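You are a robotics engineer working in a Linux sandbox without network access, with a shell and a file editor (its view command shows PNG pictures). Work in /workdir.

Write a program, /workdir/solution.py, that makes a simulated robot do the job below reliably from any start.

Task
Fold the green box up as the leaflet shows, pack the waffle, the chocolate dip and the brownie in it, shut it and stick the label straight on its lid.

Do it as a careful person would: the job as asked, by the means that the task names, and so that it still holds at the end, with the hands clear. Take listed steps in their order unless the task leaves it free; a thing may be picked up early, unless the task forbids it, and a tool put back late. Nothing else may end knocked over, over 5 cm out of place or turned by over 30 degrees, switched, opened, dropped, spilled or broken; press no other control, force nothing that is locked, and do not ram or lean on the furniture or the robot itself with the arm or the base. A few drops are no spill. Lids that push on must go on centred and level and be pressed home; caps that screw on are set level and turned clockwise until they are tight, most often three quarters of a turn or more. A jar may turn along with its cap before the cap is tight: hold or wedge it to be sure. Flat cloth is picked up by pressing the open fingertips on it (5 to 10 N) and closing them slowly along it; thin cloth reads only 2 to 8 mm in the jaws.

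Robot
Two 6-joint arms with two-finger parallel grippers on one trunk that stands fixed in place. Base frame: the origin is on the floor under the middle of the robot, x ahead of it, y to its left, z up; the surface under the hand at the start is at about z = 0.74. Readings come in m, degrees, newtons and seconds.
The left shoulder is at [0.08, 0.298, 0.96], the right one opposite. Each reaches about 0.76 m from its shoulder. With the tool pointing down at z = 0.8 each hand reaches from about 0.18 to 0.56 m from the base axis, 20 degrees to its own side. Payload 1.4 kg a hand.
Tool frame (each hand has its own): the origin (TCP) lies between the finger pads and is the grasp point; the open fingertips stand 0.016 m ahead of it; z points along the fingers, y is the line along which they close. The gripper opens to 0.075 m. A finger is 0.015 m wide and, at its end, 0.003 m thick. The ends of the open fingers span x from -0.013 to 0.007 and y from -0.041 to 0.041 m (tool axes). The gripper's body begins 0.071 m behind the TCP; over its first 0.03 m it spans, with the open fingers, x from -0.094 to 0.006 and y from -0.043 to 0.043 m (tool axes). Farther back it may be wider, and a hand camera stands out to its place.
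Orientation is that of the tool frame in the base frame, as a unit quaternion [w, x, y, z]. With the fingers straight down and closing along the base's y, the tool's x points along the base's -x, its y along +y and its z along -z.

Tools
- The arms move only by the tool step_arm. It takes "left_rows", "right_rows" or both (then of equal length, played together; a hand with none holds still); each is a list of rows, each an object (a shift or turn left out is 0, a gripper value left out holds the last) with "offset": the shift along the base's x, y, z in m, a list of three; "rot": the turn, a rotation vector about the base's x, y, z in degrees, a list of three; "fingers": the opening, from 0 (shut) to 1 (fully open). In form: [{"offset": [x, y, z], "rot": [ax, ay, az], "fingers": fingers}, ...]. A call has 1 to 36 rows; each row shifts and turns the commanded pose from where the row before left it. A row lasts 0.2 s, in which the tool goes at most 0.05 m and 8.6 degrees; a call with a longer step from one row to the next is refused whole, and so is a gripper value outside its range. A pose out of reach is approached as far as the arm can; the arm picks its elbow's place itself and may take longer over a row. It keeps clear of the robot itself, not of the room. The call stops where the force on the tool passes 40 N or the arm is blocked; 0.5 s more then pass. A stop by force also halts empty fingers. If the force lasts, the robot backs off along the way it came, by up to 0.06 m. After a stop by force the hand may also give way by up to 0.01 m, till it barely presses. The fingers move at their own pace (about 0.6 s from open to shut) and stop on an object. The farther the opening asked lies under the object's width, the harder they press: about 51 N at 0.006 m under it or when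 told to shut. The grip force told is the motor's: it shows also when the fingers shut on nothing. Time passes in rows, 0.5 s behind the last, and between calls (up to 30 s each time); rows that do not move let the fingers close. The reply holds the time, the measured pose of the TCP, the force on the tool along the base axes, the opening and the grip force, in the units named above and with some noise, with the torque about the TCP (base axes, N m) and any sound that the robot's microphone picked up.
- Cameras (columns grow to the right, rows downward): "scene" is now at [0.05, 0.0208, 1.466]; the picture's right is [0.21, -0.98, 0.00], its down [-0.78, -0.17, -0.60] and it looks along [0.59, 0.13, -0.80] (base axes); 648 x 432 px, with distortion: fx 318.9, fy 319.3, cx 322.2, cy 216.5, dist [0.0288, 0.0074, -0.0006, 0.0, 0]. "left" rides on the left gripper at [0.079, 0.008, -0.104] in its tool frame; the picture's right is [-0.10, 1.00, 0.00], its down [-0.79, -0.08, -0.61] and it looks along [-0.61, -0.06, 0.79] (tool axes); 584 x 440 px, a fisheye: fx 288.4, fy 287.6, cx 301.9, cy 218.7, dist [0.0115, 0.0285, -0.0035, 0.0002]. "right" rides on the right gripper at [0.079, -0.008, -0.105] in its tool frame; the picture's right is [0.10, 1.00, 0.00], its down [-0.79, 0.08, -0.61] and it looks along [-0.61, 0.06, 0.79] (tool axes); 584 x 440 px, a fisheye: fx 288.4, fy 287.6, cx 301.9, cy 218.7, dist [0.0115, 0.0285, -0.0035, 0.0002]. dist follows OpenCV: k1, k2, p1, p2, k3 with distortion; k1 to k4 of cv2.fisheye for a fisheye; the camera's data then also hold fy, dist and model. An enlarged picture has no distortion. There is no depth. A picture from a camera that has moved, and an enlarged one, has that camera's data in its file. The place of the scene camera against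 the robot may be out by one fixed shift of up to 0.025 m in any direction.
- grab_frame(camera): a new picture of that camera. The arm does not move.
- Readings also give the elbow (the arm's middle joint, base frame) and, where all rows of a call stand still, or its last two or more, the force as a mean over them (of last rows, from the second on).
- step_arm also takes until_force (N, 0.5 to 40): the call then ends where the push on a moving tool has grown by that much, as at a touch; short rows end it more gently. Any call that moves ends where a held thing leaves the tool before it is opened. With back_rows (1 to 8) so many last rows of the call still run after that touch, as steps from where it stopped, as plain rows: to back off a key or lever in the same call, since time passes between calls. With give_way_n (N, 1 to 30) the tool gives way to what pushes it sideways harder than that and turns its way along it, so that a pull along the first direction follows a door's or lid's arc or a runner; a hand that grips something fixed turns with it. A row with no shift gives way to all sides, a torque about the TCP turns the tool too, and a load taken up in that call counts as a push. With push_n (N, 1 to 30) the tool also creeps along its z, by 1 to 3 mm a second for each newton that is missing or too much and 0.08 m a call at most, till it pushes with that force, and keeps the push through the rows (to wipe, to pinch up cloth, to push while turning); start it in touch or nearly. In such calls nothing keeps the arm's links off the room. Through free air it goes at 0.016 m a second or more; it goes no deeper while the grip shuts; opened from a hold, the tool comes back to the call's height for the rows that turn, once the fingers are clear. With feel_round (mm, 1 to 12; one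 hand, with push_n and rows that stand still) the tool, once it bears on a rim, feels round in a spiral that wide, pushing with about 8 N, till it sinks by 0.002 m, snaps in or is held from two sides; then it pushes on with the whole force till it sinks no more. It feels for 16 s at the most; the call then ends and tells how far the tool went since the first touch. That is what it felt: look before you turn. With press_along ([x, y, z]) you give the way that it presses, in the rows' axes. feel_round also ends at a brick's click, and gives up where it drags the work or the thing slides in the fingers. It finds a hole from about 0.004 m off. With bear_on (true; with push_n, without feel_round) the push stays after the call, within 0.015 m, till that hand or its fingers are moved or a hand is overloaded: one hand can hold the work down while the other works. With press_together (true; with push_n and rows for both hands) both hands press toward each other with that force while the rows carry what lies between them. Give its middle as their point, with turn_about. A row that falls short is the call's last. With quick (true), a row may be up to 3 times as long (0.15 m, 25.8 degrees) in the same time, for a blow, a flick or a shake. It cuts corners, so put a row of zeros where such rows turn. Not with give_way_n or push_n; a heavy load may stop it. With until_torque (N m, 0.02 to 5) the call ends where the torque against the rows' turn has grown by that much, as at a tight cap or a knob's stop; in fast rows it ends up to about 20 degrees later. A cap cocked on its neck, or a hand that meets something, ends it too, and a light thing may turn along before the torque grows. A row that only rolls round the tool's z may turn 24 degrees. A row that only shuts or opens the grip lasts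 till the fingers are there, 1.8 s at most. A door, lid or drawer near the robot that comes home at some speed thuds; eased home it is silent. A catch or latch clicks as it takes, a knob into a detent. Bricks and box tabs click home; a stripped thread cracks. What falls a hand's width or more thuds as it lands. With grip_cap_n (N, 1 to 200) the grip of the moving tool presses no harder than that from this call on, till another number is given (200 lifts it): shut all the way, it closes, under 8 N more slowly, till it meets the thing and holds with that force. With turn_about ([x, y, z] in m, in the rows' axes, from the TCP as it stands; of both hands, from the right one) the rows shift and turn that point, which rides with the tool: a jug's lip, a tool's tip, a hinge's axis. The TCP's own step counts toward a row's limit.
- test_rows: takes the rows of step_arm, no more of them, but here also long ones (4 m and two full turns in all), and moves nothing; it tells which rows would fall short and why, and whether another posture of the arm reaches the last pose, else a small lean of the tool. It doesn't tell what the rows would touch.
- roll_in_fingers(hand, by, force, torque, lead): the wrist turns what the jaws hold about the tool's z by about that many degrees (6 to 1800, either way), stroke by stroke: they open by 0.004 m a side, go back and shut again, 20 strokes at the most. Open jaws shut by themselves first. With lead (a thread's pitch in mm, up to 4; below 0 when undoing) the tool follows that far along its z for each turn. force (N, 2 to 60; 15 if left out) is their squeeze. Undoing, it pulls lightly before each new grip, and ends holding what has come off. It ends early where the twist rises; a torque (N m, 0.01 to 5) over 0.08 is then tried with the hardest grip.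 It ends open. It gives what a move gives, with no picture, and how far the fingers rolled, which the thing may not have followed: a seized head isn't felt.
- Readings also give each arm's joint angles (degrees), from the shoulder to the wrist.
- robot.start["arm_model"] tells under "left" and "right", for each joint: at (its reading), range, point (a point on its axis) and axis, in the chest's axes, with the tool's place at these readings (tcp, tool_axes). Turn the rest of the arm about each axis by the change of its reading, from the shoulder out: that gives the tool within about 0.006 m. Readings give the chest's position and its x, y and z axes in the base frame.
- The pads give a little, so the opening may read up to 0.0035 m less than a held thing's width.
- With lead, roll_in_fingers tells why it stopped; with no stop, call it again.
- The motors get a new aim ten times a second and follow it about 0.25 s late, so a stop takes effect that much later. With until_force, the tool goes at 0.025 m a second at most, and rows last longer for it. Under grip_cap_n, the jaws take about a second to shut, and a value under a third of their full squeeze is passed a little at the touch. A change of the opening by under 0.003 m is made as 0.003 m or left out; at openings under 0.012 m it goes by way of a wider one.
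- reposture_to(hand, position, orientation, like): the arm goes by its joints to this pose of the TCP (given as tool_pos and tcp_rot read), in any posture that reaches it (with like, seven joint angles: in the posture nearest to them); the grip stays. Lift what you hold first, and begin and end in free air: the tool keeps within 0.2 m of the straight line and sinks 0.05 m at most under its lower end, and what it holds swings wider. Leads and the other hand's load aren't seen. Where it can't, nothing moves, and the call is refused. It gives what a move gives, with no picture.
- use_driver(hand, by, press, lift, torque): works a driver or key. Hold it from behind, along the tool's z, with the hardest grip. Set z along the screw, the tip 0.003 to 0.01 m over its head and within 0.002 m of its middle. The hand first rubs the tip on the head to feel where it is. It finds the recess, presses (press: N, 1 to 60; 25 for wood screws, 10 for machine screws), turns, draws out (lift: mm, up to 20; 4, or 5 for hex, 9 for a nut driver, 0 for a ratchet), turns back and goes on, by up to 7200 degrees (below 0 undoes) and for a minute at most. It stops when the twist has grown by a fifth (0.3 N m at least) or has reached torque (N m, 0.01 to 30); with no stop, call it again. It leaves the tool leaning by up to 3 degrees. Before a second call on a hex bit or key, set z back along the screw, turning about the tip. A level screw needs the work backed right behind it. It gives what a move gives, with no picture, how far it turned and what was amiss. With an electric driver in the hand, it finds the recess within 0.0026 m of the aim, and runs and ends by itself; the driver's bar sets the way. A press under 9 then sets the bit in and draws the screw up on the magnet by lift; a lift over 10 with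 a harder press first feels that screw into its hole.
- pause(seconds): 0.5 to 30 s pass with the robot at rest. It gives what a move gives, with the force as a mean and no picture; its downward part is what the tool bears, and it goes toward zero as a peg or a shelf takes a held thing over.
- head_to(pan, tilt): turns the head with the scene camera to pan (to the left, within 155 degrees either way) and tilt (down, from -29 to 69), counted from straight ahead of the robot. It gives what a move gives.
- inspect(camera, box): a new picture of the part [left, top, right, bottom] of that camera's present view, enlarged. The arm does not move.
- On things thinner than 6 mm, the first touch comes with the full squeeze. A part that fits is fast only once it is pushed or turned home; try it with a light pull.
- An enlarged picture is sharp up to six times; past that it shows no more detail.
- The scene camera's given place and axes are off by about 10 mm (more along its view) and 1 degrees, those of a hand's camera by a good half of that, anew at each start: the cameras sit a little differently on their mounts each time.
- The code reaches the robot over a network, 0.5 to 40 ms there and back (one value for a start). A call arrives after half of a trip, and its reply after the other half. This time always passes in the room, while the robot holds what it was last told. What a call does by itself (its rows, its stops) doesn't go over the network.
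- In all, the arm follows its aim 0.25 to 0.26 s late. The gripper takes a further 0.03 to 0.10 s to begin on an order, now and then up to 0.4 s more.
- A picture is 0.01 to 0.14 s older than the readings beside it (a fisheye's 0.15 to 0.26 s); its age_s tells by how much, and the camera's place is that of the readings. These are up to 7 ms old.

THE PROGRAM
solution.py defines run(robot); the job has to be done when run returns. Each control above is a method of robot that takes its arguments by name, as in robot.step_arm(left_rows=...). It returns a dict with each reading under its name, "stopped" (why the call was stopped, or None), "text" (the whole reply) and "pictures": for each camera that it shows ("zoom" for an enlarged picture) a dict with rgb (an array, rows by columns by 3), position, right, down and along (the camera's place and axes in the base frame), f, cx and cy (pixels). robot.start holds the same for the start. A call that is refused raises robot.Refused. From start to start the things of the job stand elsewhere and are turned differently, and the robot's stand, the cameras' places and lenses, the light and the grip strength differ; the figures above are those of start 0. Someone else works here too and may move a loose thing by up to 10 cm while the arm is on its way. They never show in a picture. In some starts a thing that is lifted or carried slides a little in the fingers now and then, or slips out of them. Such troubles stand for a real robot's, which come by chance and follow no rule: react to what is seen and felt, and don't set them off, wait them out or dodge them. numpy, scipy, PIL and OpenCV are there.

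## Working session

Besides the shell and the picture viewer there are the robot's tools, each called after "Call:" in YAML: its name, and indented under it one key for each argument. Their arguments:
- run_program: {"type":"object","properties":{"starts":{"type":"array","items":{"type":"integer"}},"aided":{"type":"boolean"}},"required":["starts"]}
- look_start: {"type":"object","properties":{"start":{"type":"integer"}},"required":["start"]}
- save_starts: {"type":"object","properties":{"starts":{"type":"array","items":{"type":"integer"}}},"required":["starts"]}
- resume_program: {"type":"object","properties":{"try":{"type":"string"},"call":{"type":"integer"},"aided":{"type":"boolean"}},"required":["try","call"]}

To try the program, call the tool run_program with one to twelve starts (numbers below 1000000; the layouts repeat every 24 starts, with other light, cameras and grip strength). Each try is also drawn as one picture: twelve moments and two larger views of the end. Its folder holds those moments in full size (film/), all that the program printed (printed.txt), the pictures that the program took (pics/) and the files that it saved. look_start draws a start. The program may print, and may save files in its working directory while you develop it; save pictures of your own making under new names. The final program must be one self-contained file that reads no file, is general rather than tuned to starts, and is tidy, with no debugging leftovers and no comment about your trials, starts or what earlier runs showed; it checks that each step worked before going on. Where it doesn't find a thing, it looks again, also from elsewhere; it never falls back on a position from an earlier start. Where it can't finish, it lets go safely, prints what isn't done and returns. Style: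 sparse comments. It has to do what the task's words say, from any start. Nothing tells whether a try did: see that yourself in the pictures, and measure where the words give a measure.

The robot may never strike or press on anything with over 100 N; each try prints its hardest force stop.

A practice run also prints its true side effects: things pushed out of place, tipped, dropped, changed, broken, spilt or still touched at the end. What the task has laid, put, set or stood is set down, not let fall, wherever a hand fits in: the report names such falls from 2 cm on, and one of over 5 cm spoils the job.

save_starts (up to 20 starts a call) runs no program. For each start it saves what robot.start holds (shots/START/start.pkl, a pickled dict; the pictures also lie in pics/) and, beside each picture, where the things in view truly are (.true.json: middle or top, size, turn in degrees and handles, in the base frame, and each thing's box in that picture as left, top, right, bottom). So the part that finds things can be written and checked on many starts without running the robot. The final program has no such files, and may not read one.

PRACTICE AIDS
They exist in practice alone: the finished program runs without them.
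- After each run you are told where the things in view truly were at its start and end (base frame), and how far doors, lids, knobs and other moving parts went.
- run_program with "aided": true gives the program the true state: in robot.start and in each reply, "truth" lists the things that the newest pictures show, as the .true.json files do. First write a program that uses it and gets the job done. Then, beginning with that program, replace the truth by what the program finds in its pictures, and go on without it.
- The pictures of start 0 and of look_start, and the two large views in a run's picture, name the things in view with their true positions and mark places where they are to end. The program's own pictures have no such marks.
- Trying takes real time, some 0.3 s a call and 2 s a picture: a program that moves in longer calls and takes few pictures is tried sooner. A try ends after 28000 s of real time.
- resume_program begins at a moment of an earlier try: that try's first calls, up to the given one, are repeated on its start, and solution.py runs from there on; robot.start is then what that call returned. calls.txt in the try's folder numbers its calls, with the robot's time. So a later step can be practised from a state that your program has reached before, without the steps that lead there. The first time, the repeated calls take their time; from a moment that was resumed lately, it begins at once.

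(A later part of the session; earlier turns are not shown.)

```bash
cd /workdir && cat src/00_head.py src/10_model.py src/20_arm.py
```

```text
import numpy as np
import cv2
from scipy.ndimage import map_coordinates
from scipy.optimize import least_squares
from scipy.spatial.transform import Rotation

HANDS = ("left", "right")
TABLE = 0.74


# ---------------------------------------------------------------- geometry

def unit(v):
    v = np.asarray(v, float)
    return v / (np.linalg.norm(v) + 1e-12)


def expm(w):
    return cv2.Rodrigues(np.asarray(w, float))[0]


def logm(R):
    return Rotation.from_matrix(R).as_rotvec()


def rx(deg):
    return expm([np.radians(deg), 0, 0])


def ry(deg):
    return expm([0, np.radians(deg), 0])


def rz(deg):
    return expm([0, 0, np.radians(deg)])


def pose(p=(0, 0, 0), R=None):
    T = np.eye(4)
    T[:3, 3] = p
    if R is not None:
        T[:3, :3] = R
    return T


def inv(T):
    return pose(-T[:3, :3].T @ T[:3, 3], T[:3, :3].T)


def apply(T, P):
    return np.asarray(P, float) @ T[:3, :3].T + T[:3, 3]


def hinge(point, axis, rad):
    R = expm(np.asarray(axis, float) * rad)
    return pose(point - R @ point, R)


def blend(A, B, s):
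    turn = logm(B[:3, :3] @ A[:3, :3].T)
    return pose(A[:3, 3] + s * (B[:3, 3] - A[:3, 3]), expm(s * turn) @ A[:3, :3])


def gap(A, B):
    return np.linalg.norm(B[:3, 3] - A[:3, 3]), np.degrees(np.linalg.norm(logm(B[:3, :3] @ A[:3, :3].T)))


def wrap(deg):
    return (deg + 180.0) % 360.0 - 180.0


def read_pose(reply, hand):
    w, x, y, z = reply[hand + "_tcp_rot"]
    return pose(reply[hand + "_tool_pos"], Rotation.from_quat([x, y, z, w]).as_matrix())


DOWN = np.diag([-1.0, 1.0, -1.0])
REAL_JOINTS = [0, 1, 3, 4, 5, 6]


def read_joints(reply, hand):
    return np.radians(np.array(reply[hand + "_joint angles"], float)[REAL_JOINTS])


class Chain:
    """Kinematics of one arm, in the base frame."""

    def __init__(self, start, hand):
        m = start["arm_model"][hand]
        chest = pose(start["chest position"], np.array(start["chest axes"], float).T)
        self.zero = np.radians(np.array(m["at"], float)[REAL_JOINTS])
        self.low, self.high = np.radians(np.array(m["range"], float)[REAL_JOINTS]).T
        self.points = apply(chest, np.array(m["point"], float)[REAL_JOINTS])
        self.axes = np.array([chest[:3, :3] @ unit(a) for a in np.array(m["axis"], float)[REAL_JOINTS]])
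        R = Rotation.from_matrix(np.array(m["tool_axes"], float).T).as_matrix()
        self.home = chest @ pose(m["tcp"], R)

    def frames(self, q):
        T, points, axes = np.eye(4), np.zeros((6, 3)), np.zeros((6, 3))
        for i in range(6):
            points[i] = T[:3, :3] @ self.points[i] + T[:3, 3]
            axes[i] = T[:3, :3] @ self.axes[i]
            T = T @ hinge(self.points[i], self.axes[i], q[i] - self.zero[i])
        return T @ self.home, points, axes

    def fk(self, q):
        return self.frames(q)[0]

    def jacobian(self, q):
        T, points, axes = self.frames(q)
        return T, np.vstack([np.cross(axes, T[:3, 3] - points).T, axes.T])

    def ik(self, goal, q, margin=0.0):
        q = np.array(q, float)
        weight = np.array([1, 1, 1, 0.15, 0.15, 0.15])
        for _ in range(40):
            T, J = self.jacobian(q)
            e = np.r_[goal[:3, 3] - T[:3, 3], logm(goal[:3, :3] @ T[:3, :3].T)] * weight
            if np.abs(e).max() < 2e-5:
                break
            J = J * weight[:, None]
            dq = np.linalg.solve(J.T @ J + 2e-5 * np.eye(6), J.T @ e)
            dq *= min(1.0, 0.35 / (np.abs(dq).max() + 1e-9))
            q = np.clip(q + dq, self.low + margin, self.high - margin)
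        return q, np.abs(e).max()
# ---------------------------------------------------------------- the box
# Box frame: origin in the middle of its floor, x to its right, y toward the lid, z up.

def mirrored(points, sx=1, sy=1):
    return [(sx * x, sy * y) for x, y in points][::sx * sy]


def box_panels():
    """name: (parent, point on the crease, axis of folding, outline), in mm on the flat blank."""
    ear = [(100, 65), (152.5, 65), (156.3, 68.8), (156.3, 110.7), (131, 125), (100, 127)]
    wing = [(92.2, 132.7), (101.5, 133.7), (110.5, 137.5), (120.3, 144.3), (131.5, 155.5), (143, 171),
            (150.3, 182.5), (150.3, 221.5), (92.2, 242.5)]
    corner = [(87, 249.1), (87, 289), (85, 297.5), (79.5, 305.5), (73.5, 309.2), (65, 311)]
    notch = [(-11, -129.3), (-9.5, -123.6), (-5.5, -119.6), (0, -118.1), (5.5, -119.6), (9.5, -123.6), (11, -129.3)]

    def rect(x0, x1, y0, y1):
        return [(x0, y0), (x1, y0), (x1, y1), (x0, y1)]

    panels = {
        "floor": (None, (0, 0), (1, 0), rect(-103.3, 103.3, -61.6, 61.6)),
        "front": ("floor", (0, -61.6), (-1, 0), [(-100, -129.3)] + notch + [(100, -129.3), (100, -61.6), (-100, -61.6)]),
        "back": ("floor", (0, 61.6), (1, 0), rect(-100, 100, 61.6, 129.7)),
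        "lid": ("back", (0, 129.7), (1, 0), rect(-92.2, 92.2, 129.7, 249.1)),
        "tuck": ("lid", (0, 249.1), (1, 0), corner + mirrored(corner, -1)),
    }
    for s, side in ((-1, "L"), (1, "R")):
        axis = (0, -s)
        panels["fear" + side] = ("front", (100 * s, 0), axis, mirrored(ear, s, -1))
        panels["bear" + side] = ("back", (100 * s, 0), axis, mirrored(ear, s))
        panels["wing" + side] = ("lid", (92.2 * s, 0), axis, mirrored(wing, s))
        panels["outer" + side] = ("floor", (103.3 * s, 0), axis, mirrored(rect(103.3, 171.3, -62.7, 62.7), s))
        panels["top" + side] = ("outer" + side, (171.3 * s, 0), axis, mirrored(rect(171.3, 178.1, -58.2, 58.2), s))
        panels["inner" + side] = ("top" + side, (178.1 * s, 0), axis,
                                  mirrored([(178.1, -58.2), (242.5, -55.5), (242.5, 55.5), (178.1, 58.2)], s))
    return {name: (parent, np.array([*point, 0]) / 1000, np.array([*axis, 0.0]),
                   np.array([(x, y, 0) for x, y in outline]) / 1000)
            for name, (parent, point, axis, outline) in panels.items()}


PANELS = box_panels()
CREASES = [name for name in PANELS if name != "floor"]
CARD = 0.0016


def panel_poses(T, angles):
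    poses = {}
    for name, (parent, point, axis, _) in PANELS.items():
        poses[name] = T if parent is None else poses[parent] @ hinge(point, axis, np.radians(angles.get(name, 0.0)))
    return poses


def inside(outline, P):
    x, y = P[:, 0, None], P[:, 1, None]
    a, b = outline, np.roll(outline, -1, 0)
    dy = np.where(b[:, 1] == a[:, 1], 1e-12, b[:, 1] - a[:, 1])
    crossing = ((a[:, 1] > y) != (b[:, 1] > y)) & (x < a[:, 0] + (y - a[:, 1]) * (b[:, 0] - a[:, 0]) / dy)
    return crossing.sum(1) % 2 == 1


def edge_samples(step=0.005):
    """Points along every panel's outline: place, direction, panel, and whether it is a cut edge."""
    points, tangents, owners = [], [], []
    for k, (_, _, _, outline) in enumerate(PANELS.values()):
        for a, b in zip(outline, np.roll(outline, -1, 0)):
            n = int(round(np.linalg.norm(b - a) / step))
            for i in range(n):
                points.append(a + (b - a) * (i + 0.5) / n)
                tangents.append(unit(b - a))
                owners.append(k)
    points, tangents = np.array(points), np.array(tangents)
    outward = np.cross(tangents, [0, 0, 1.0])
    cut = ~np.any([inside(p[3], points + 0.001 * outward) for p in PANELS.values()], 0)
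    open_edge = ~np.any([inside(p[3], points + 0.006 * outward) for p in PANELS.values()], 0)
    return points, tangents, outward, np.array(owners), cut, open_edge


EDGE_POINT, EDGE_ALONG, EDGE_OUT, EDGE_OWNER, EDGE_CUT, EDGE_OPEN = edge_samples()


# ---------------------------------------------------------------- cameras

class View:
    """A picture with its camera; T maps camera axes (right, down, along) to the base frame."""

    def __init__(self, picture):
        self.rgb = np.asarray(picture["rgb"])
        R = np.array([picture["right"], picture["down"], picture["along"]], float).T
        self.T = pose(picture["position"], Rotation.from_matrix(R).as_matrix())
        self.f = np.array([picture["f"], picture.get("fy", picture["f"])], float)
        self.c = np.array([picture["cx"], picture["cy"]], float)
        self.model = picture.get("model")
        self.dist = np.array(picture.get("dist", np.zeros(5)), float)
        self.size = np.array(self.rgb.shape[1::-1])
        self.smooth = cv2.GaussianBlur(self.rgb.astype(np.float32), (0, 0), 0.7)
        r, g, b = np.moveaxis(self.smooth, -1, 0)
        self.light = (r + g + b) / 3
        self.green = g - (r + b) / 2
        self.greenness = np.minimum(g - r, 1.6 * (g - b)) / (g + 12)

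    def project(self, P, T=None):
        T = self.T if T is None else T
        d = (np.asarray(P, float) - T[:3, 3]) @ T[:3, :3]
        k = self.dist
        if self.model == "fisheye":
            r = np.hypot(d[..., 0], d[..., 1]) + 1e-12
            t = np.minimum(np.arctan2(r, d[..., 2]), 1.7)
            m = d[..., :2] * (t * (1 + t**2 * (k[0] + t**2 * (k[1] + t**2 * (k[2] + t**2 * k[3])))) / r)[..., None]
        else:
            m = d[..., :2] / np.maximum(d[..., 2:], 1e-3)
            if self.model:
                x, y = m[..., 0], m[..., 1]
                r2 = np.minimum(x * x + y * y, 3.0)
                s = 1 + r2 * (k[0] + r2 * (k[1] + r2 * k[4]))
                m = np.stack([x * s + 2 * k[2] * x * y + k[3] * (r2 + 2 * x * x),
                              y * s + k[2] * (r2 + 2 * y * y) + 2 * k[3] * x * y], -1)
        return m * self.f + self.c

    def rays(self, pixels):
        m = ((np.asarray(pixels, float) - self.c) / self.f).reshape(-1, 1, 2)
        if self.model == "fisheye":
            m = cv2.fisheye.undistortPoints(m, np.eye(3), self.dist[:4])
        elif self.model:
            m = cv2.undistortPoints(m, np.eye(3), self.dist)
        d = np.c_[m.reshape(-1, 2), np.ones(len(m))] @ self.T[:3, :3].T
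        return d / np.linalg.norm(d, axis=1, keepdims=True)

    def on_plane(self, pixels, z):
        d = self.rays(pixels)
        return self.T[:3, 3] + d * ((z - self.T[2, 3]) / np.minimum(d[:, 2], -1e-3))[:, None]

    def within(self, pixels, border=3):
        ok = np.all((pixels > border) & (pixels < self.size - 1 - border), -1)
        if self.model == "fisheye":
            ok &= np.linalg.norm((pixels - self.c) / self.f, axis=-1) < 1.02
        return ok

    def sample(self, layer, pixels):
        return map_coordinates(layer, [pixels[..., 1], pixels[..., 0]], order=1, mode="nearest")


def nudge(T, x):
    return pose(T[:3, 3] + x[:3], expm(x[3:6]) @ T[:3, :3])
# ---------------------------------------------------------------- arms

class Trouble(Exception):
    pass


FRICTION = np.radians([0.15, 1.1, 0.85, 0.6, 0.65, 0.55])
PLAY = np.radians([-0.12, -0.06, 0.02, -0.05, -0.14, -0.2])
SAG = np.radians([0.0, 0.04, 0.05, 0.5, 0.1, 0.04])
SOFTNESS = 1 / np.array([80.0, 80.0, 80.0, 40.0, 20.0, 20.0])
TIP = np.array([0.0, 0.0, 0.016])


class Arm:
    """One arm: what it was told, where its motors are, and where the tool then truly is."""

    def __init__(self, start, hand):
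        self.hand = hand
        self.side = -1 if hand == "left" else 1
        self.chain = Chain(start, hand)
        self.told = read_pose(start, hand)
        self.q = read_joints(start, hand)
        self.aim = self.q.copy()
        self.way = np.zeros(6)
        self.trim = np.zeros(6)
        self.load = np.zeros(3)
        self.contact = TIP
        self.strain = np.zeros(6)
        self.offsets = np.zeros(6)
        self.base = np.eye(4)
        self.mount = inv(self.told) @ View(start["pictures"][hand]).T
        self.goal = self.true_pose(self.q)
        self.fingers = 1.0
        self.read(start)

    def read(self, reply):
        self.q = self.chain.ik(read_pose(reply, self.hand), read_joints(reply, self.hand))[0]
        self.force = np.array(reply[self.hand + "_wrist_force"], float)
        self.width = reply[self.hand + "_grip_width"]

    def gravity(self, q):
        T, P, A = self.chain.frames(q)
        links = [((P[1] + P[2]) / 2, 1.5), ((P[2] + P[3]) / 2, 1.0), ((P[3] + P[4]) / 2, 0.45),
                 ((P[4] + P[5]) / 2, 0.4), (apply(T, [-0.04, 0, -0.09]), 0.75)]
        places = np.array([p for p, _ in links])
        weights = 9.81 * np.array([m for _, m in links])
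        torque = np.zeros(6)
        for i in range(1, 6):
            lever = weights[i - 1:] @ (places[i - 1:] - P[i])
            torque[i] = A[i, 1] * lever[0] - A[i, 0] * lever[1]
        return torque

    def flex(self, q, way):
        return SAG * (self.gravity(q) - self.strain) + PLAY * way

    def true_pose(self, q):
        return self.base @ self.chain.fk(q + self.offsets + self.flex(q, self.way))

    @property
    def T(self):
        return self.true_pose(self.q)

    def solve(self, T, q):
        """Motor angles that put the tool at T, and by how much they miss it."""
        goal = inv(self.base) @ T
        for _ in range(2):
            shift = self.offsets + SAG * self.gravity(q)
            q, miss = self.chain.ik(goal, q + shift, -0.06)
            q = q - shift
        over = np.maximum(self.chain.low + 0.02 - q, q - self.chain.high + 0.02).max()
        return np.clip(q, self.chain.low, self.chain.high), max(miss, 0.15 * over)

    def command(self):
        q = self.aim + (FRICTION - PLAY) * self.way + self.trim + (SOFTNESS + SAG) * self.strain
        return self.chain.fk(np.clip(q, self.chain.low, self.chain.high))

    def step_to(self, T, load, ease=2.0):
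        """The command that brings the tool to T and has it push there with the force `load`."""
        q = self.solve(T, self.aim)[0]
        strain = self.chain.jacobian(q)[1].T @ np.r_[load, np.cross(T[:3, :3] @ self.contact, load)]
        change = q - self.aim + 0.5 * SOFTNESS * (strain - self.strain)
        self.way = np.clip(self.way + np.clip(change / np.radians(0.1), -ease, ease), -1, 1)
        self.trim *= np.exp(-np.abs(q - self.aim) / np.radians(8))
        self.aim, self.goal, self.load, self.strain = q, T, load, strain
        return self.command()

    def correct(self):
        """Shift the command so that joints stuck short of their aim get there."""
        error = self.aim - PLAY * self.way + SAG * self.strain - self.q
        off = np.abs(error) > np.radians([0.08, 0.08, 0.08, 0.2, 0.2, 0.4])
        turning = off & (error * self.way < 0.5 * np.abs(error))
        self.trim = np.clip(self.trim + np.where(off, error, 0) * np.where(turning, 0.0, 1.0), -0.03, 0.03)
        self.trim = np.where(turning, 0.5 * self.trim - 0.15 * FRICTION * np.sign(error), self.trim)
        self.way = np.where(off, np.sign(error), self.way)
        return self.command()

    def reaches(self, poses, q=None):
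        q = self.aim if q is None else q
        for T in poses:
            q, miss = self.solve(T, q)
            if miss > 0.001:
                return None
        return q


def line(A, B, step=0.03, turn=6.0):
    d, a = gap(A, B)
    n = int(max(1, np.ceil(d / step), np.ceil(a / turn)))
    return [blend(A, B, (i + 1) / n) for i in range(n)]


def through(A, poses, step=0.03, turn=6.0):
    path = []
    for B in poses:
        path += line(A, B, step, turn)
        A = B
    return path


def shifted(T, d):
    return pose(T[:3, 3] + d, T[:3, :3])


def raised(T, dz):
    return shifted(T, [0, 0, dz])


class Rig:
    """The robot: plays paths of true tool poses on either or both arms."""

    def __init__(self, robot):
        self.robot = robot
        self.left, self.right = self.arms = [Arm(robot.start, hand) for hand in HANDS]
        self.reply = robot.start
        self.heard = ""

    def other(self, arm):
        return self.right if arm is self.left else self.left

    def take(self, reply):
        self.reply = reply
        self.heard += " ".join(row for row in reply["text"].splitlines() if "click" in row or "thud" in row)
        for arm in self.arms:
            arm.read(reply)

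    def send(self, commands, **options):
        """commands: {arm: [(commanded pose, fingers), ...]}, all equally long."""
        rows = {arm: [] for arm in commands}
        for k in range(len(next(iter(commands.values())))):
            gaps = [gap(arm.told, c[k][0]) for arm, c in commands.items()]
            n = int(max(max(1, np.ceil(d / 0.049), np.ceil(a / 8.4)) for d, a in gaps))
            for arm, c in commands.items():
                T, fingers = c[k]
                row = {"offset": ((T[:3, 3] - arm.told[:3, 3]) / n).tolist(),
                       "rot": (np.degrees(logm(T[:3, :3] @ arm.told[:3, :3].T)) / n).tolist()}
                if fingers is not None:
                    row["fingers"] = arm.fingers = float(fingers)
                rows[arm] += [row] * n
                arm.told = T
        for i in range(0, len(next(iter(rows.values()))), 36):
            self.take(self.robot.step_arm(**{arm.hand + "_rows": r[i:i + 36] for arm, r in rows.items()}, **options))
            if self.reply["stopped"]:
                for arm in commands:
                    arm.told, arm.aim, arm.goal = read_pose(self.reply, arm.hand), arm.q.copy(), arm.T
                    arm.way, arm.trim, arm.strain, arm.load = np.zeros(6), np.zeros(6), np.zeros(6), np.zeros(3)
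                return False
        return True

    def play(self, paths, fingers=None, loads={}, ease=2.0, **options):
        """paths: {arm: [true poses]}, one pose a row; the shorter one waits at its end. Loads change evenly."""
        n = max(len(p) for p in paths.values())
        commands = {}
        for arm in {*paths, *loads}:
            path = list(paths.get(arm, [arm.goal]))
            path += path[-1:] * (n - len(path))
            f = fingers.get(arm) if isinstance(fingers, dict) else fingers if arm in paths else None
            ramp = np.linspace(arm.load, np.asarray(loads.get(arm, arm.load), float), n + 1)[1:]
            steps = [arm.step_to(T, load, ease) for T, load in zip(path, ramp)]
            commands[arm] = list(zip(steps, f if np.ndim(f) else [f] * n))
        return self.send(commands, **options)

    def bear(self, loads, rows=4):
        return self.play({arm: [arm.goal] * rows for arm in loads}, loads=loads)

    def settle(self, arms, tolerance=0.001, tries=4):
        for _ in range(tries):
            late = [arm for arm in arms if gap(arm.T, arm.goal)[0] > tolerance]
            if not late:
                break
            self.send({arm: [(arm.correct(), None)] * 2 for arm in late})

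    def go(self, goals, fingers=None, step=0.035, turn=6.5, tolerance=None, **options):
        """goals: {arm: pose or list of poses}, joined by straight lines."""
        paths = {arm: through(arm.goal, g if isinstance(g, list) else [g], step, turn) for arm, g in goals.items()}
        done = self.play(paths, fingers, **options)
        if done and tolerance:
            self.settle(list(goals), tolerance)
        return done

    def grip(self, arm, fingers, **options):
        return self.send({arm: [(arm.told, fingers)] * 3}, **options)
```

```bash
cd /workdir && cat src/30_calib.py src/50_job.py src/60_fold.py
```

```text
# ---------------------------------------------------------------- finding the blank, calibrating

def find_blank(view):
    """Rough pose of the flat blank, and how well its outline matches."""
    cell = 0.005
    xs, ys = np.arange(-0.2, 1.15, cell), np.arange(-0.85, 0.85, cell)
    grid = np.stack([*np.meshgrid(xs, ys), np.full((len(ys), len(xs)), TABLE)], -1)
    pixels = view.project(grid)
    green = ((view.sample(view.greenness, pixels) > 0.17) & view.within(pixels)).astype(np.float32)
    half, best = 66, (-1, None)
    for yaw in range(0, 360, 4):
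        shape = np.zeros((2 * half + 1,) * 2, np.uint8)
        for _, _, _, outline in PANELS.values():
            cv2.fillPoly(shape, [np.round((outline @ rz(yaw).T)[:, :2] / cell + half).astype(np.int32)], 1)
        rim = cv2.dilate(shape, np.ones((9, 9), np.uint8)) - shape
        score = cv2.matchTemplate(green, shape.astype(np.float32) - rim, cv2.TM_CCORR) / shape.sum()
        row, col = np.unravel_index(score.argmax(), score.shape)
        if score[row, col] > best[0]:
            best = score[row, col], pose([xs[col + half], ys[row + half], TABLE + CARD], rz(yaw))
    return best[1], best[0]


def outline_points(view, T, B, reach):
    """Where the blank's outline shows in the picture, near where it is expected."""
    P = apply(B, EDGE_POINT[EDGE_OPEN])
    p = view.project(P, T)
    along = view.project(P + 1e-3 * EDGE_ALONG[EDGE_OPEN] @ B[:3, :3].T, T) - p
    outward = view.project(P + 1e-3 * EDGE_OUT[EDGE_OPEN] @ B[:3, :3].T, T) - p
    n = np.c_[-along[:, 1], along[:, 0]] / (np.linalg.norm(along, axis=1, keepdims=True) + 1e-9)
    n *= np.sign(np.sum(n * outward, 1))[:, None]
    s = np.arange(-reach - 3, reach + 3.01, 0.5)
    scan = p[:, None] + n[:, None] * s[None, :, None]
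    green, hue, light = (view.sample(layer, scan) for layer in (view.green, view.greenness, view.light))
    fall = green[:, 4:-8] - green[:, 8:-4]
    onto_table = (hue[:, :-12] > 0.15) & (hue[:, 12:] < 0.12) & (light[:, 12:] > 0.75 * light[:, :-12])
    i = np.argmax(fall * onto_table, 1)
    k = np.arange(len(P))
    good = (fall[k, i] > 5) & onto_table[k, i] & view.within(p, 6) & (i > 0) & (i < fall.shape[1] - 1)
    i = np.clip(i, 1, fall.shape[1] - 2)
    a, b, c = fall[k, i - 1], fall[k, i], fall[k, i + 1]
    offset = s[6:-6][i] + 0.5 * np.clip(0.5 * (a - c) / np.minimum(a - 2 * b + c, -1e-6), -1, 1)
    return EDGE_POINT[EDGE_OPEN][good], (p + n * offset[:, None])[good], n[good]


def camera_from_blank(view, B, reaches=(30, 20, 10, 5, 3, 2)):
    """The camera's pose in the blank's frame, or None."""
    T = view.T
    for reach in reaches:
        P, seen, n = outline_points(view, T, B, reach)
        if len(P) < 60:
            return None
        P = apply(B, P)
        fit = least_squares(lambda x: np.r_[np.sum((view.project(P, nudge(T, x)) - seen) * n, 1), x * reach * 4],
                            np.zeros(6), loss="cauchy", f_scale=max(0.5, reach / 5), x_scale=[1, 1, 1, 4, 4, 4])
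        T = nudge(T, fit.x)
    return inv(B) @ T if len(P) > 120 and np.median(np.abs(fit.fun)) < 0.35 else None


TIP_SEEN = np.array([[0.0042, -0.0393, 0.016], [0.0042, 0.0393, 0.016]])


def fingertips(views, mount):
    """The two open fingertips' pixels in a hand camera."""
    light = np.median([v.light for v in views], 0)
    tips = []
    for guess in views[0].project(TIP_SEEN, mount):
        x, y = np.round(guess).astype(int)
        patch = cv2.resize(light[y - 28:y + 29, x - 28:x + 29], None, fx=4, fy=4, interpolation=cv2.INTER_CUBIC)
        dark = (patch < (np.percentile(patch, 3) + np.percentile(patch, 60)) / 2).astype(np.uint8)
        count, labels, stats, _ = cv2.connectedComponentsWithStats(dark)
        if count < 2:
            return None
        rows, cols = np.nonzero(labels == 1 + stats[1:, cv2.CC_STAT_AREA].argmax())
        if rows.min() < 4:
            return None
        tips.append((np.array([cols[rows < rows.min() + 6].mean(), rows.min() - 0.5]) + 0.5) / 4 - 0.5 + [x - 28, y - 28])
    return np.array(tips)


def calibrate(arms, sights, tips, scene_in_blank, scene_given, B):
    """Fit both arms' joint offsets, bases and camera mounts, and the blank's place, to the sights of the blank."""
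    flex = {arm: [arm.flex(q, way) for q, way, _, _ in sights[arm]] for arm in arms}

    def unpack(x):
        blank = pose(B[:3, 3] + [x[0], x[1], 0], expm([0, 0, x[2]]) @ B[:3, :3])
        parts = []
        for arm, y in zip(arms, x[3:].reshape(2, 18)):
            shoulder = pose(arm.chain.points[1])
            parts.append((y[:6], nudge(shoulder, y[6:12]) @ inv(shoulder), nudge(arm.mount, y[12:]), y))
        return blank, parts

    def difference(A, C):
        return np.r_[(A[:3, 3] - C[:3, 3]) * 1000, logm(A[:3, :3] @ C[:3, :3].T) * 180]

    def residuals(x):
        blank, parts = unpack(x)
        r = [difference(blank @ scene_in_blank, scene_given) * [0.05, 0.05, 0.05, 0.2, 0.2, 0.2]]
        for arm, (offsets, base, mount, y) in zip(arms, parts):
            for (q, _, seen, _), bend in zip(sights[arm], flex[arm]):
                r.append(difference(base @ arm.chain.fk(q + offsets + bend) @ mount, blank @ seen))
            if tips[arm] is not None:
                r.append((sights[arm][0][3].project(TIP_SEEN, mount) - tips[arm]).ravel())
            r.append(y * np.repeat([30, 30, 120, 60, 70, 70], 3))
        return np.concatenate(r)

    fit = least_squares(residuals, np.zeros(39), loss="soft_l1", x_scale=0.01)
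    blank, parts = unpack(fit.x)
    for arm, (offsets, base, mount, _) in zip(arms, parts):
        arm.offsets, arm.base, arm.mount = offsets, base, mount
        arm.goal = arm.true_pose(arm.aim)
    return blank, fit


def slid(B, x):
    return pose(B[:3, 3] + [x[0], x[1], 0], expm([0, 0, x[2]]) @ B[:3, :3])


def fit_flat(view, B, reaches=(20, 10, 5, 3)):
    """The flat blank's place on the table, refined from its outline; None if it isn't there."""
    for reach in reaches:
        P, seen, n = outline_points(view, view.T, B, reach)
        if len(P) < 60:
            return None
        fit = least_squares(lambda x: np.sum((view.project(apply(slid(B, x), P)) - seen) * n, 1),
                            np.zeros(3), loss="cauchy", f_scale=max(0.5, reach / 5), x_scale=[1, 1, 5])
        B = slid(B, fit.x)
    return B if np.median(np.abs(fit.fun)) < 1.0 else None
# ---------------------------------------------------------------- the job

def tool(tip, along, camera):
    """Tool pose with the fingertips at tip, the fingers along `along` and the camera's side toward `camera`."""
    z = unit(along)
    x = unit(np.asarray(camera, float) - z * np.dot(camera, z))
    R = np.array([x, np.cross(z, x), z]).T
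    return pose(np.asarray(tip, float) - R @ TIP, R)


def mm(*values):
    return np.array(values, float) / 1000


class Cell(Rig):
    """The robot with its cameras."""

    def __init__(self, robot):
        super().__init__(robot)
        self.scene_fix = np.eye(4)
        self.B = None
        self.angles = {}

    def rest_pose(self, arm):
        return pose([0.24, -0.47 * arm.side, 0.99], rz(-25 * arm.side) @ DOWN)

    def park(self, arms=None, fingers=None):
        goals = {}
        for arm in arms or self.arms:
            up = raised(arm.goal, max(0.0, 0.95 - arm.goal[2, 3]))
            goals[arm] = [up, self.rest_pose(arm)]
        self.go(goals, fingers, step=0.045, turn=7.5)

    def scene(self):
        view = View(self.robot.grab_frame(camera="scene")["pictures"]["scene"])
        view.T = self.scene_fix @ view.T
        return view

    def zoom(self, points, margin=12):
        """An enlarged scene picture of these points."""
        pixels = self.wide.project(points)
        low = np.maximum(pixels.min(0) - margin, 0)
        high = np.minimum(pixels.max(0) + margin, self.wide.size - 1)
        view = View(self.robot.inspect(camera="scene", box=[int(v) for v in (*low, *high)])["pictures"]["zoom"])
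        view.T = self.scene_fix @ view.T
        return view

    def hand_view(self, arm):
        view = View(self.robot.grab_frame(camera=arm.hand)["pictures"][arm.hand])
        view.T = arm.T @ arm.mount
        return view

    def sight_poses(self, arm, B):
        """Varied poses from which the hand's camera sees the blank."""
        rng = np.random.default_rng(3)
        middle = apply(B, mm(0, 50, 0))
        poses = []
        for roll in (-75, -50, -25, 0, 0, 25, 50, 75, 95):
            for _ in range(300):
                R = (rx(arm.side * rng.uniform(-5, 50)) @ ry(rng.uniform(-40, 15))
                     @ rz(arm.side * (roll + rng.uniform(-12, 12))) @ DOWN)
                T = pose([rng.uniform(0.28, 0.48), -arm.side * rng.uniform(-0.06, 0.2), rng.uniform(0.865, 0.90)], R)
                eye = T @ arm.mount
                look = eye[:3, 2]
                spot = eye[:3, 3] + look * (TABLE - eye[2, 3]) / min(look[2], -0.01)
                if (look[2] < -0.55 and eye[2, 3] > 0.9 and np.linalg.norm(spot - middle) < 0.15
                        and arm.reaches(line(poses[-1] if poses else self.rest_pose(arm), T, 0.1, 25)) is not None):
                    poses.append(T)
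                    break
        return poses

    def calibrate(self):
        self.robot.head_to(pan=0, tilt=57)
        self.park(fingers=1.0)
        self.scene_fix = np.eye(4)
        self.wide = self.scene()
        given = self.wide.T
        B, match = find_blank(self.wide)
        scene_in_blank = camera_from_blank(self.wide, B)
        if scene_in_blank is None:
            raise Trouble("the flat box was not found")
        sights, tips = {}, {}
        for arm in self.arms:
            sights[arm] = []
            for T in self.sight_poses(arm, B):
                self.play({arm: line(arm.goal, T, 0.045, 7.5) + [T]})
                view = self.hand_view(arm)
                seen = camera_from_blank(view, B)
                if seen is not None:
                    sights[arm].append((arm.q.copy(), arm.way.copy(), seen, view))
            self.park([arm])
            tips[arm] = fingertips([s[3] for s in sights[arm]], arm.mount)
        self.B, fit = calibrate(self.arms, sights, tips, scene_in_blank, given, B)
        self.scene_fix = self.B @ scene_in_blank @ inv(given)
        self.wide.T = self.scene_fix @ given
        note("calibrated", [len(s) for s in sights.values()], [t is not None for t in tips.values()], np.median(np.abs(fit.fun)))
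# ---------------------------------------------------------------- folding

OPEN = 0.075


def polar(degrees, radius):
    return radius * np.cos(np.radians(degrees)), radius * np.sin(np.radians(degrees))


def tan(degrees):
    return np.tan(np.radians(degrees))


class Folder(Cell):
    """Moves that fold the box. Places are in mm in the box frame; s is -1 on the left and 1 on the right."""

    def at(self, tip, along, camera=(0, -1, 0), finger=None, width=OPEN):
        """Tool pose; with `finger` (a direction), the tip of the finger on that side goes to `tip`."""
        T = tool(mm(*tip), along, camera)
        if finger is not None:
            T = T @ pose([0, -width / 2 * np.sign(T[:3, 1] @ finger), 0])
        return self.B @ T

    def on_panel(self, name, angles, tip, along, camera):
        return panel_poses(self.B, angles)[name] @ tool(mm(*tip), along, camera)

    def force(self, *newtons):
        return self.B[:3, :3] @ np.array(newtons, float)

    def turning(self, T, point, axis, torque):
        """The force at the fingertips that puts this torque on a crease."""
        axis = self.force(*axis)
        lever = apply(T, TIP) - apply(self.B, mm(*point))
        lever -= axis * (lever @ axis)
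        return torque * np.cross(axis, lever) / (lever @ lever)

    def approach(self, arm, T, fingers, clear=0.11, tolerance=0.0015):
        """Up, across at a height of `clear` over the table, and down to T, slowly at the end."""
        def lifted(T):
            return raised(T, max(0.0, TABLE + clear - apply(T, TIP)[2]))

        path = through(arm.goal, [lifted(arm.goal), lifted(T), raised(T, 0.025)], 0.035, 7.0)
        if self.play({arm: path + line(path[-1], T, 0.006)}, fingers, {arm: np.zeros(3)}) and tolerance:
            self.settle([arm], tolerance)

    def hold(self, arm, along, u=30, v=20, newtons=18):
        T = self.at((arm.side * u, v, 0), along)
        self.approach(arm, raised(T, 0.007), 0.0, tolerance=0.002)
        self.go({arm: T}, step=0.003)
        self.bear({arm: [0, 0, -newtons]})

    def let_go(self, arm, up=0.11):
        self.bear({arm: np.zeros(3)}, 3)
        self.go({arm: raised(arm.goal, up)})

    def edge_stroke(self, arm, crease, v, length, angle, last, reach, push=18):
        """Catches a side flap's edge with one pad and swings the flap up about its crease."""
        s = arm.side
        pitch = max(0.0, 2.5 * (apply(self.B, mm(0, v, 0))[0] - 0.47))

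        def pad(x, z):
            return self.at((s * (crease + x), v, z), (-s * tan(7), pitch, -1), finger=(s, 0, 0))

        x, z = polar(angle, length)
        if z < 8:
            self.approach(arm, pad(x + 14, 4), 1.0)
            path = [pad(x + 9, -2), pad(x + 4, -4), pad(x - push, -4)]
            path += [pad(x - push, z) for x, z in (polar(a, length) for a in (5, 10, 15, 20))]
        else:
            self.approach(arm, pad(x + 14, max(3, z - 15)), 1.0)
            path = [pad(x - 8, max(3, z - 15))]
        self.go({arm: path}, step=0.003)
        angles = [a for a in np.linspace(35, last, int(last - 35) // 10 + 1) if a > angle]
        self.go({arm: [pad(*polar(a, reach)) for a in angles]}, step=0.008)
        return pad

    def crease_back_ear(self, arm):
        s, name = arm.side, "bear" + "LR"[arm.side > 0]
        pad = self.edge_stroke(arm, 100, 84, 56.3, self.angles[name], 175, 42)
        self.bear({arm: [0, 0, -6]})
        self.look("flat", arm)
        self.go({arm: [pad(*polar(a, r)) for a, r in ((160, 44), (130, 46), (100, 50), (80, 60), (80, 90))]},
                step=0.015, loads={arm: np.zeros(3)})

    def lift_front_ear(self, arm):
        pad = self.edge_stroke(arm, 100, -90, 56.3, self.angles["fear" + "LR"[arm.side > 0]], 45, 45)
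        self.go({arm: [pad(62, 25), pad(66, 60)]}, step=0.012)

    def lift_front_wall(self, arm):
        """Takes the raised ear as a handle, bends the front wall up by it and lays the ear flat again."""
        s, name = arm.side, "fear" + "LR"[arm.side > 0]

        def pinch(wall):
            return self.on_panel(name, {"front": wall, name: 55}, (s * 126, -92, -0.8), (-s, tan(11), 0), (0, -1, 0))

        T = pinch(0)
        lower = apply(inv(self.B), apply(T, TIP) - 0.015 * T[:3, 1] * np.sign(T[2, 1])) * 1000

        def under(x, z):
            return shifted(T, self.force(s * (100 + x) - lower[0], 0, z - lower[2]) / 1000)

        self.approach(arm, under(68, 5), 0.4)
        self.go({arm: [under(50, 5), under(40, 8), T]}, step=0.006)
        self.grip(arm, 0.0)
        self.go({arm: [pinch(a) for a in (10, 20, 30, 40, 50, 56, 45, 35, 25)]}, turn=4)
        self.grip(arm, 0.4)
        self.go({arm: arm.goal @ pose([0, 0, -0.045])})

    def flatten_front_ear(self, arm):
        s, name = arm.side, "fear" + "LR"[arm.side > 0]
        wall = self.angles["front"] - 4

        def tip(w):
            p = apply(panel_poses(np.eye(4), {"front": wall, name: w})[name], mm(s * 146, -100, 1)) * 1000
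            return self.at(p, (-s * 0.25, 0, -1))

        self.approach(arm, tip(45), 0.0, tolerance=None)
        self.go({arm: [tip(w) for w in (30, 15, 0, -8, -8, 15, 45)]}, step=0.005)

    def overbend_front_wall(self, arm):
        s = arm.side

        def tip(x, z, lean):
            return self.at((s * 40, -61.6 - x, z), (0, tan(lean), -1), (s, 0, 0))

        def arc(angles, radius, lean, torque):
            path = [tip(*polar(a, radius), lean) for a in angles]
            self.go({arm: path}, step=0.008, loads={arm: self.turning(path[-1], (0, -61.6, 0), (-1, 0, 0), torque)})

        x, z = polar(self.angles["front"], 67.7)
        self.approach(arm, tip(x + 16, max(6, z - 18), 25), 0.0)
        self.go({arm: tip(x - 3, max(6, z - 18), 25)}, step=0.006)
        for angles in ((20, 35), (50, 65), (80, 95), (110, 125)):
            if angles[0] > self.angles["front"] - 10:
                arc(angles, 52, 24, 0.3)
        arc((140, 152), 52, 15, 0.5)
        arc((160, 166), 52, 15, 0.95)
        self.look("flat", arm)
        self.go({arm: [tip(*polar(a, 54), 15) for a in (155, 140)]}, step=0.01, loads={arm: np.zeros(3)})
        self.go({arm: [tip(*polar(a, 54), 15) for a in (120, 100, 85)] + [tip(25, 60, 10), tip(25, 100, 10)]}, step=0.015)

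    def crease_front_ear(self, arm):
        """Sweeps the upright ear round with a fingertip, low down so that the wall isn't pushed over."""
        s = arm.side

        def tip(w, z=10, off=4):
            (c, n), roll = polar(w, 1), np.interp(w, [10, 90], [70, 50])
            front, out = np.interp(w, [0, 40, 100, 150], [0.6, 0.45, 0, -0.3]), np.interp(w, [0, 60, 120, 170], [0, 0.25, 0.3, 0.2])
            ahead, inward = polar(roll, 1)
            return self.at((s * (100 + 43 * c + off * n), -61.6 + 43 * n - off * c, z), (-s * out, front, -1),
                           (-s * inward, -ahead, -front * ahead - out * inward))

        first = self.angles["fear" + "LR"[s > 0]] - 8
        self.approach(arm, tip(first, off=15), 0.0, tolerance=0.002)
        for last, newtons in ((30, 2), (90, 2), (150, 2.5), (180, 3)):
            if last > first:
                c, n = polar(last, newtons)
                self.go({arm: [tip(w) for w in np.linspace(first, last, int(last - first) // 10 + 2)]}, step=0.01,
                        loads={arm: self.force(-s * n, c, 0)})
                first = last
        self.look("flat", arm)
        self.go({arm: [tip(w, z) for w, z in ((160, 12), (140, 30), (115, 50), (95, 70), (80, 100))]}, step=0.015,
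                loads={arm: np.zeros(3)})

    def lift_side(self, arm):
        pad = self.edge_stroke(arm, 103.3, 0, 139.2, 0, 85, 122)
        self.look("up", arm)
        self.go({arm: [pad(*polar(a, r)) for a, r in ((70, 124), (55, 128), (42, 140), (40, 165), (50, 190))]}, step=0.02)

    def raise_back_wall(self, arm):
        """Pinches the back ear lightly, so that it pivots between the pads, and carries it round."""
        s = arm.side

        def pinch(wall):
            p = apply(panel_poses(self.B, {"back": wall, "bear" + "LR"[s > 0]: 90})["bear" + "LR"[s > 0]], mm(s * 135, 94, 0))
            return pose(p, self.at((0, 0, 0), (0, tan(np.interp(wall, [0, 90], [6, 42])), -1))[:3, :3])

        self.approach(arm, pinch(0), 0.5)
        self.grip(arm, 0.0, grip_cap_n=15)
        for wall in (15, 30, 45, 60, 75, 90):
            self.go({arm: [pinch(wall - 7), pinch(wall)]}, step=0.005,
                    loads={arm: self.turning(pinch(wall) @ pose(-TIP), (0, 61.6, 0), (1, 0, 0), 0.35)})
            self.look("back%d" % wall, arm)
```

```bash
cd /workdir && cat exp/dev.py exp/prim.py exp/f1.py build.sh last.sh
```

```text
import pickle, base64, os, traceback, time, zlib
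np.set_printoptions(linewidth=200, suppress=True, precision=1)
LOG = open('log.txt', 'w')
def note(*a):
    print('[%d]' % Dev.n, *[np.round(x, 2) if isinstance(x, (float, np.floating, np.ndarray)) else x for x in a], file=LOG, flush=True)
class Dev:
    n = 0
    moves = []
    job = None
    truth = {}
    def __init__(self, robot): self.r = robot; self.start = robot.start; self.Refused = robot.Refused
    def __getattr__(self, name):
        def call(**k):
            Dev.n += 1
            r = getattr(self.r, name)(**k)
            if r.get('stopped'): note('STOPPED', r['stopped'])
            extra = [l for l in r['text'].splitlines() if not l.startswith(('t:', 'left_', 'right_', 'chest', 'head pan', 'left joints', 'right joints'))]
            if name == 'step_arm' and extra: note('TEXT', extra)
            if name == 'step_arm' and Dev.job is not None:
                for a in Dev.job.arms:
                    if a.hand + '_rows' in k: Dev.moves.append((a.hand, a.told.copy(), read_pose(r, a.hand), read_joints(r, a.hand), r[a.hand + '_wrist_force'], r[a.hand + '_ft_torque'], a.aim.copy(), a.way.copy()))
            if 'truth' in r: Dev.truth = {t['name'].replace('green box ', ''): t for t in r['truth']}
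            return r
        return call
def ckpt(job, name):
    r = job.robot; job.robot = None; job.reply = None
    w = job.wide; keep = {k: w.__dict__.pop(k) for k in ('rgb', 'smooth', 'light', 'green', 'greenness') if k in w.__dict__}
    d = dict(job.__dict__); d['arms'] = [dict(a.__dict__, chain=a.chain.__dict__) for a in job.arms]; d.pop('left'); d.pop('right'); d['wide'] = dict(w.__dict__)
    pickle.dump((Dev.n, d), open('ck_%s.pkl' % name, 'wb')); job.robot = r; w.__dict__.update(keep)
    note('CKPT', name, 'call', Dev.n)
def restore(cls, robot, blob):
    Dev.n, d = pickle.loads(blob)
    job = cls.__new__(cls); job.__dict__.update(d); job.robot = robot
    def mk(c, dd):
        o = c.__new__(c); o.__dict__.update(dd); return o
    job.arms = [mk(Arm, dict(dict(load=np.zeros(3), strain=np.zeros(6), contact=TIP), **dict(a, chain=mk(Chain, a['chain'])))) for a in d['arms']]; job.left, job.right = job.arms; job.wide = mk(View, d['wide'])
    return job
SHORT = {'front wall': 'F', 'back wall': 'B', 'lid': 'lid', 'tuck flap': 'tuck'}
for s_ in ('left', 'right'):
    for a_, b_ in (('front ear', 'fe'), ('back ear', 'be'), ('outer wall', 'o'), ('wall top', 't'), ('inner wall', 'i'), ('lid wing', 'w')): SHORT[s_ + ' ' + a_] = b_ + s_[0].upper()
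def truth_line():
    t = Dev.truth
    if 'green box' not in t: return ''
    b = t['green box']
    return 'box %s %.0f tilt %s | ' % (b['centre'], b['yaw'], b['tilt']) + ' '.join('%s=%.0f' % (SHORT[k], t[k]['now']) for k in SHORT if k in t and abs(t[k]['now'])>0.5)
def arm_line(job, arms=None):
    return ' '.join('%s tip %s err %s F %s w%.0f' % (a.hand[0], np.round(apply(inv(job.B) @ a.T, TIP) * 1000, 1), np.round(job.B[:3, :3].T @ (apply(a.T, TIP) - apply(a.goal, TIP)) * 1000, 1), np.round(job.B[:3, :3].T @ a.force), a.width * 1000) for a in (job.arms if arms is None else arms))
SNAPS = []
def snap(job, name, pts=None, cam=None, arms=None):
    if cam: v = job.hand_view(cam)
    else: v = job.zoom(apply(job.B, (np.array([[-200, -130, 0], [200, -130, 0], [-200, 150, 150], [200, 150, 150]]) if pts is None else np.array(pts)) / 1000))
    im = cv2.resize(v.rgb[:, :, ::-1], (648, 436)); im = (255 * (im / 255.) ** 0.7).astype(np.uint8)
    cv2.putText(im, name, (5, 20), 0, 0.7, (0, 255, 255), 2); SNAPS.append(im)
    note(name, truth_line(), arm_line(job, arms))
    return v
def sheet():
    for k in range(0, len(SNAPS), 9):
        ims = SNAPS[k:k + 9]; ims = ims + [np.zeros_like(ims[0])] * (-len(ims) % 3)
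        g = np.vstack([np.hstack(ims[i:i + 3]) for i in range(0, len(ims), 3)])
        cv2.imwrite('sheet%d.jpg' % (k // 9), cv2.resize(g, None, fx=0.8, fy=0.8, interpolation=cv2.INTER_AREA))
def run(robot):
    robot = Dev(robot); cls = globals().get('Job', Cell)
    try:
        job = restore(cls, robot, zlib.decompress(base64.b64decode(CK))) if 'CK' in globals() else cls(robot)
        Dev.job = job
        experiment(job)
    except Exception:
        note(traceback.format_exc())
    try: ckpt(job, 'end')
    except Exception: pass
    sheet(); pickle.dump(Dev.moves, open('moves.pkl', 'wb'))
def closeup(job, arm, name, point, half=22):
    v = View(job.robot.start['pictures'][arm.hand]) if False else None
    if not hasattr(job, 'fish'):
        w = job.hand_view(arm); job.fish = dict(f=w.f, c=w.c, model=w.model, dist=w.dist)
    w = View.__new__(View); w.__dict__.update(job.fish)
    p = w.project(np.array([point]), arm.mount)[0]
    r = job.robot.inspect(camera=arm.hand, box=[int(p[0] - half * 1.5), int(p[1] - half), int(p[0] + half * 1.5), int(p[1] + half)])
    im = cv2.resize(np.asarray(r['pictures']['zoom']['rgb'])[:, :, ::-1], (648, 436)); im = (255 * (im / 255.) ** 0.6).astype(np.uint8)
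    cv2.putText(im, name, (5, 20), 0, 0.7, (0, 255, 255), 2); SNAPS.append(im)
NAMES = {'front wall': 'front', 'back wall': 'back', 'lid': 'lid', 'tuck flap': 'tuck'}
for s_, c_ in (('left', 'L'), ('right', 'R')):
    for a_, b_ in (('front ear', 'fear'), ('back ear', 'bear'), ('outer wall', 'outer'), ('wall top', 'top'), ('inner wall', 'inner'), ('lid wing', 'wing')): NAMES[s_ + ' ' + a_] = b_ + c_
def true_B():
    t = Dev.truth; b = t['green box']
    P, Q = [(0, 0)], [b['centre'][:2]]
    for k, p in (('front wall', (0, -61.6)), ('back wall', (0, 61.6)), ('left outer wall', (-103.3, 0)), ('right outer wall', (103.3, 0))):
        if k in t: P.append(p); Q.append(t[k]['pivot'][:2])
    P, Q = np.array(P) / 1000, np.array(Q)
    f = least_squares(lambda x: np.r_[((P @ rz(x[2])[:2, :2].T + x[:2] - Q) * 1000).ravel(), wrap(x[2] - b['yaw'])], [*b['centre'][:2], b['yaw']]).x
    return pose([f[0], f[1], TABLE + CARD], rz(f[2]))
def tlook(j, tag='', arms=None, pic=None):
    """dev: pose and angles from the truth"""
    if pic is None: j.scene()
    else: snap(j, tag, pic, arms=arms or [])
    if not hasattr(j, 'toff'): j.toff = j.B @ inv(true_B()); note('toff', j.toff[:3, 3] * 1000)
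    if 'green box' in Dev.truth: j.B = j.toff @ true_B()
    for k, n in NAMES.items():
        if k in Dev.truth: j.angles[n] = Dev.truth[k]['now']
    if pic is None: note(tag, truth_line(), arm_line(j, arms) if arms else '')
BOX=[[-190,-160,0],[190,-160,0],[-190,130,170],[190,130,170]]
class Job(Folder):
    def look(j, tag='', arm=None, pic=None):
        for n in CREASES: j.angles.setdefault(n, 0.0)
        tlook(j, tag, [arm] if arm else None, pic)
def slide_to(j, N):
    for k in range(4):
        j.look('slide'); d,a=gap(j.B,N)
        if d<0.005 and a<1.5: return
        G={a:j.at((137*a.side,0,0),[-0.35*a.side,0,-1],[a.side,-0.6,0]) for a in j.arms}
        j.go({a:[raised(G[a],0.06),raised(G[a],0.02)] for a in j.arms},0.0); j.go(G,step=0.005); j.bear({a:[0,0,-7] for a in j.arms})
        B=j.B; goal={a:N@inv(B)@G[a] for a in j.arms}
        j.go(goal,step=0.01,turn=2,loads={a:2.0*unit(goal[a][:3,3]-G[a][:3,3])+[0,0,-7] for a in j.arms})
        j.bear({a:[0,0,0] for a in j.arms},2); j.go({a:raised(a.goal,0.05) for a in j.arms})
def retry(j,f,arm,ok,n=3):
    for k in range(n):
        f(arm); j.look(f.__name__,None,BOX)
        if ok(): return
    raise Trouble(f.__name__)
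def experiment(j):
    L,R=j.arms; A=j.angles
    slide_to(j,pose([0.416,0.03,j.B[2,3]],rz(-90))); j.park(); ckpt(j,'placed')
    j.hold(R,(-0.55,0,-1)); j.look('held')
    retry(j,j.crease_back_ear,L,lambda:A['bearL']>85)
    retry(j,j.lift_front_ear,L,lambda:A['fearL']>9)
    retry(j,j.lift_front_wall,L,lambda:A['front']>15,1)
    retry(j,j.flatten_front_ear,L,lambda:A['fearL']<12,2); ckpt(j,'wall20')
    retry(j,j.overbend_front_wall,L,lambda:A['front']>84,2); ckpt(j,'wall90')
    retry(j,j.crease_front_ear,L,lambda:A['fearL']>86,2); ckpt(j,'earL')
    retry(j,j.lift_side,L,lambda:A['outerL']>25); ckpt(j,'sideL')
    j.let_go(R); j.park([R]); j.hold(L,(0.3,0.65,-1),20,20); j.look('held')
    retry(j,j.crease_back_ear,R,lambda:A['bearR']>85)
    retry(j,j.crease_front_ear,R,lambda:A['fearR']>86,2); ckpt(j,'earR')
    j.raise_back_wall(R); j.look('end',R,BOX)
#!/bin/bash
# ./build.sh exp/x.py [checkpoint.pkl]
cd /workdir; (for f in src/*.py exp/dev.py $1; do cat $f; echo; echo; done
if [ -n "$2" ]; then python3 -c "
import base64,zlib,pickle,sys
b=open('$2','rb').read(); print('CK=%r'%base64.b64encode(zlib.compress(b)).decode()); print('resume at call',pickle.loads(b)[0],file=sys.stderr)"; fi) > solution.py; python3 -m py_compile solution.py && echo built
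#!/bin/bash
cd /workdir; d=$(ls -td runs/*/ | head -1); echo $d; cut -c1-${1:-260} $d/log.txt; rm -f tmp/sheet*.jpg; cp $d/sheet*.jpg tmp/ 2>/dev/null
```

```bash
cd /workdir && ./build.sh "exp/prim.py exp/f1.py" runs/006_start0/ck_cal.pkl
```

```text
builtresume at call 41
```

Call:
resume_program:
  try: "runs/006_start0"
  call: 41
  aided: true

```text
start 0: the program ran to its end; ended at 314 s after 146 calls; force stops 1, the hardest at 40 N; side effects: waffle box is still touched; picture: runs/032_start0/film.png
truly, at the start (base frame, m): green box middle [0.432, 0.085, 0.741], turned -76.0 degrees; waffle middle [0.457, 0.403, 0.749], turned 129.0 degrees; green box inside top [0.435, 0.086, 0.743], turned -76.0 degrees; chocolate dip middle [0.32, 0.573, 0.748], turned -28.0 degrees; brownie middle [0.336, 0.398, 0.748], turned 170.0 degrees; label middle [0.402, -0.283, 0.815], turned -84.0 degrees; label feeder middle [0.439, -0.279, 0.777], turned -84.0 degrees; green box left inner wall middle [0.379, 0.29, 0.741], turned to 0.0 degrees (shut 90.0, open 0.0); green box left front ear middle [0.309, 0.185, 0.741], turned to -0.0 degrees (shut 90.0, open 0.0); green box left wall top middle [0.388, 0.255, 0.741], turned to 0.0 degrees (shut 90.0, open 0.0); green box left outer wall middle [0.397, 0.219, 0.741], turned to 0.0 degrees (shut 90.0, open 0.0); green box left back ear middle [0.491, 0.233, 0.741], turned to 0.0 degrees (shut 90.0, open 0.0); green box front wall middle [0.339, 0.062, 0.741], turned to 0.0 degrees (shut 90.0, open 0.0); green box right inner wall middle [0.485, -0.119, 0.741], turned to 0.0 degrees (shut 90.0, open 0.0); green box back wall middle [0.524, 0.109, 0.741], turned to -0.0 degrees (shut 90.0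, open 0.0); green box right front ear middle [0.372, -0.062, 0.741], turned to -0.0 degrees (shut 90.0, open 0.0)
truly, at the end (base frame, m): green box middle [0.432, 0.042, 0.741], turned -82.0 degrees; waffle middle [0.457, 0.403, 0.749], turned 129.0 degrees; green box inside top [0.436, 0.042, 0.743], turned -82.0 degrees; chocolate dip middle [0.32, 0.573, 0.748], turned -28.0 degrees; brownie middle [0.336, 0.398, 0.748], turned 170.0 degrees; green box front wall middle [0.366, 0.032, 0.775], turned to 81.5 degrees (shut 90.0, open 0.0); green box back wall middle [0.526, 0.055, 0.741], turned to -0.0 degrees (shut 90.0, open 0.0); green box left front ear middle [0.379, 0.134, 0.778], turned to 90.6 degrees (shut 90.0, open 0.0); green box left outer wall middle [0.412, 0.173, 0.759], turned to 31.6 degrees (shut 90.0, open 0.0); green box right back ear middle [0.543, -0.071, 0.742], turned to 0.1 degrees (shut 90.0, open 0.0); green box left back ear middle [0.51, 0.153, 0.769], turned to 91.8 degrees (shut 90.0, open 0.0); green box right outer wall middle [0.452, -0.095, 0.742], turned to 0.0 degrees (shut 90.0, open 0.0); green box right wall top middle [0.457, -0.131, 0.742], turned to -0.0 degrees (shut 90.0, open 0.0); green box left wall top middle [0.408, 0.204, 0.779], turned to 1.1 degrees (shut 90.0, open 0.0); green box right front ear middle [0.367, -0.091, 0.771], turned to -37.6 degrees (shut 90.0, open 0.0); green box right lid wing middle [0.637, -0.047, 0.742], turned to 0.8 degrees (shut 90.0, open 0.0)
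truly, parts that move: green box left inner wall turns from 90 (shut) to 0 (open) degrees: 0 at the start, 0 to 8.3 on the way, 1.2 at the end; green box left front ear turns from 90 (shut) to 0 (open) degrees: -0 at the start, -77.5 to 172 on the way, 90.6 at the end; green box left wall top turns from 90 (shut) to 0 (open) degrees: 0 at the start, 0 to 9.1 on the way, 1.1 at the end; green box left outer wall turns from 90 (shut) to 0 (open) degrees: 0 at the start, 0 to 73.4 on the way, 31.6 at the end; green box left back ear turns from 90 (shut) to 0 (open) degrees: 0 at the start, 0 to 172 on the way, 91.8 at the end; green box front wall turns from 90 (shut) to 0 (open) degrees: 0 at the start, 0 to 161.3 on the way, 81.5 at the end; green box right inner wall turns from 90 (shut) to 0 (open) degrees: 0 at the start, 0 to 0.4 on the way, 0 at the end; green box back wall turns from 90 (shut) to 0 (open) degrees: -0 at the start, -0 to -0 on the way, -0 at the end
```

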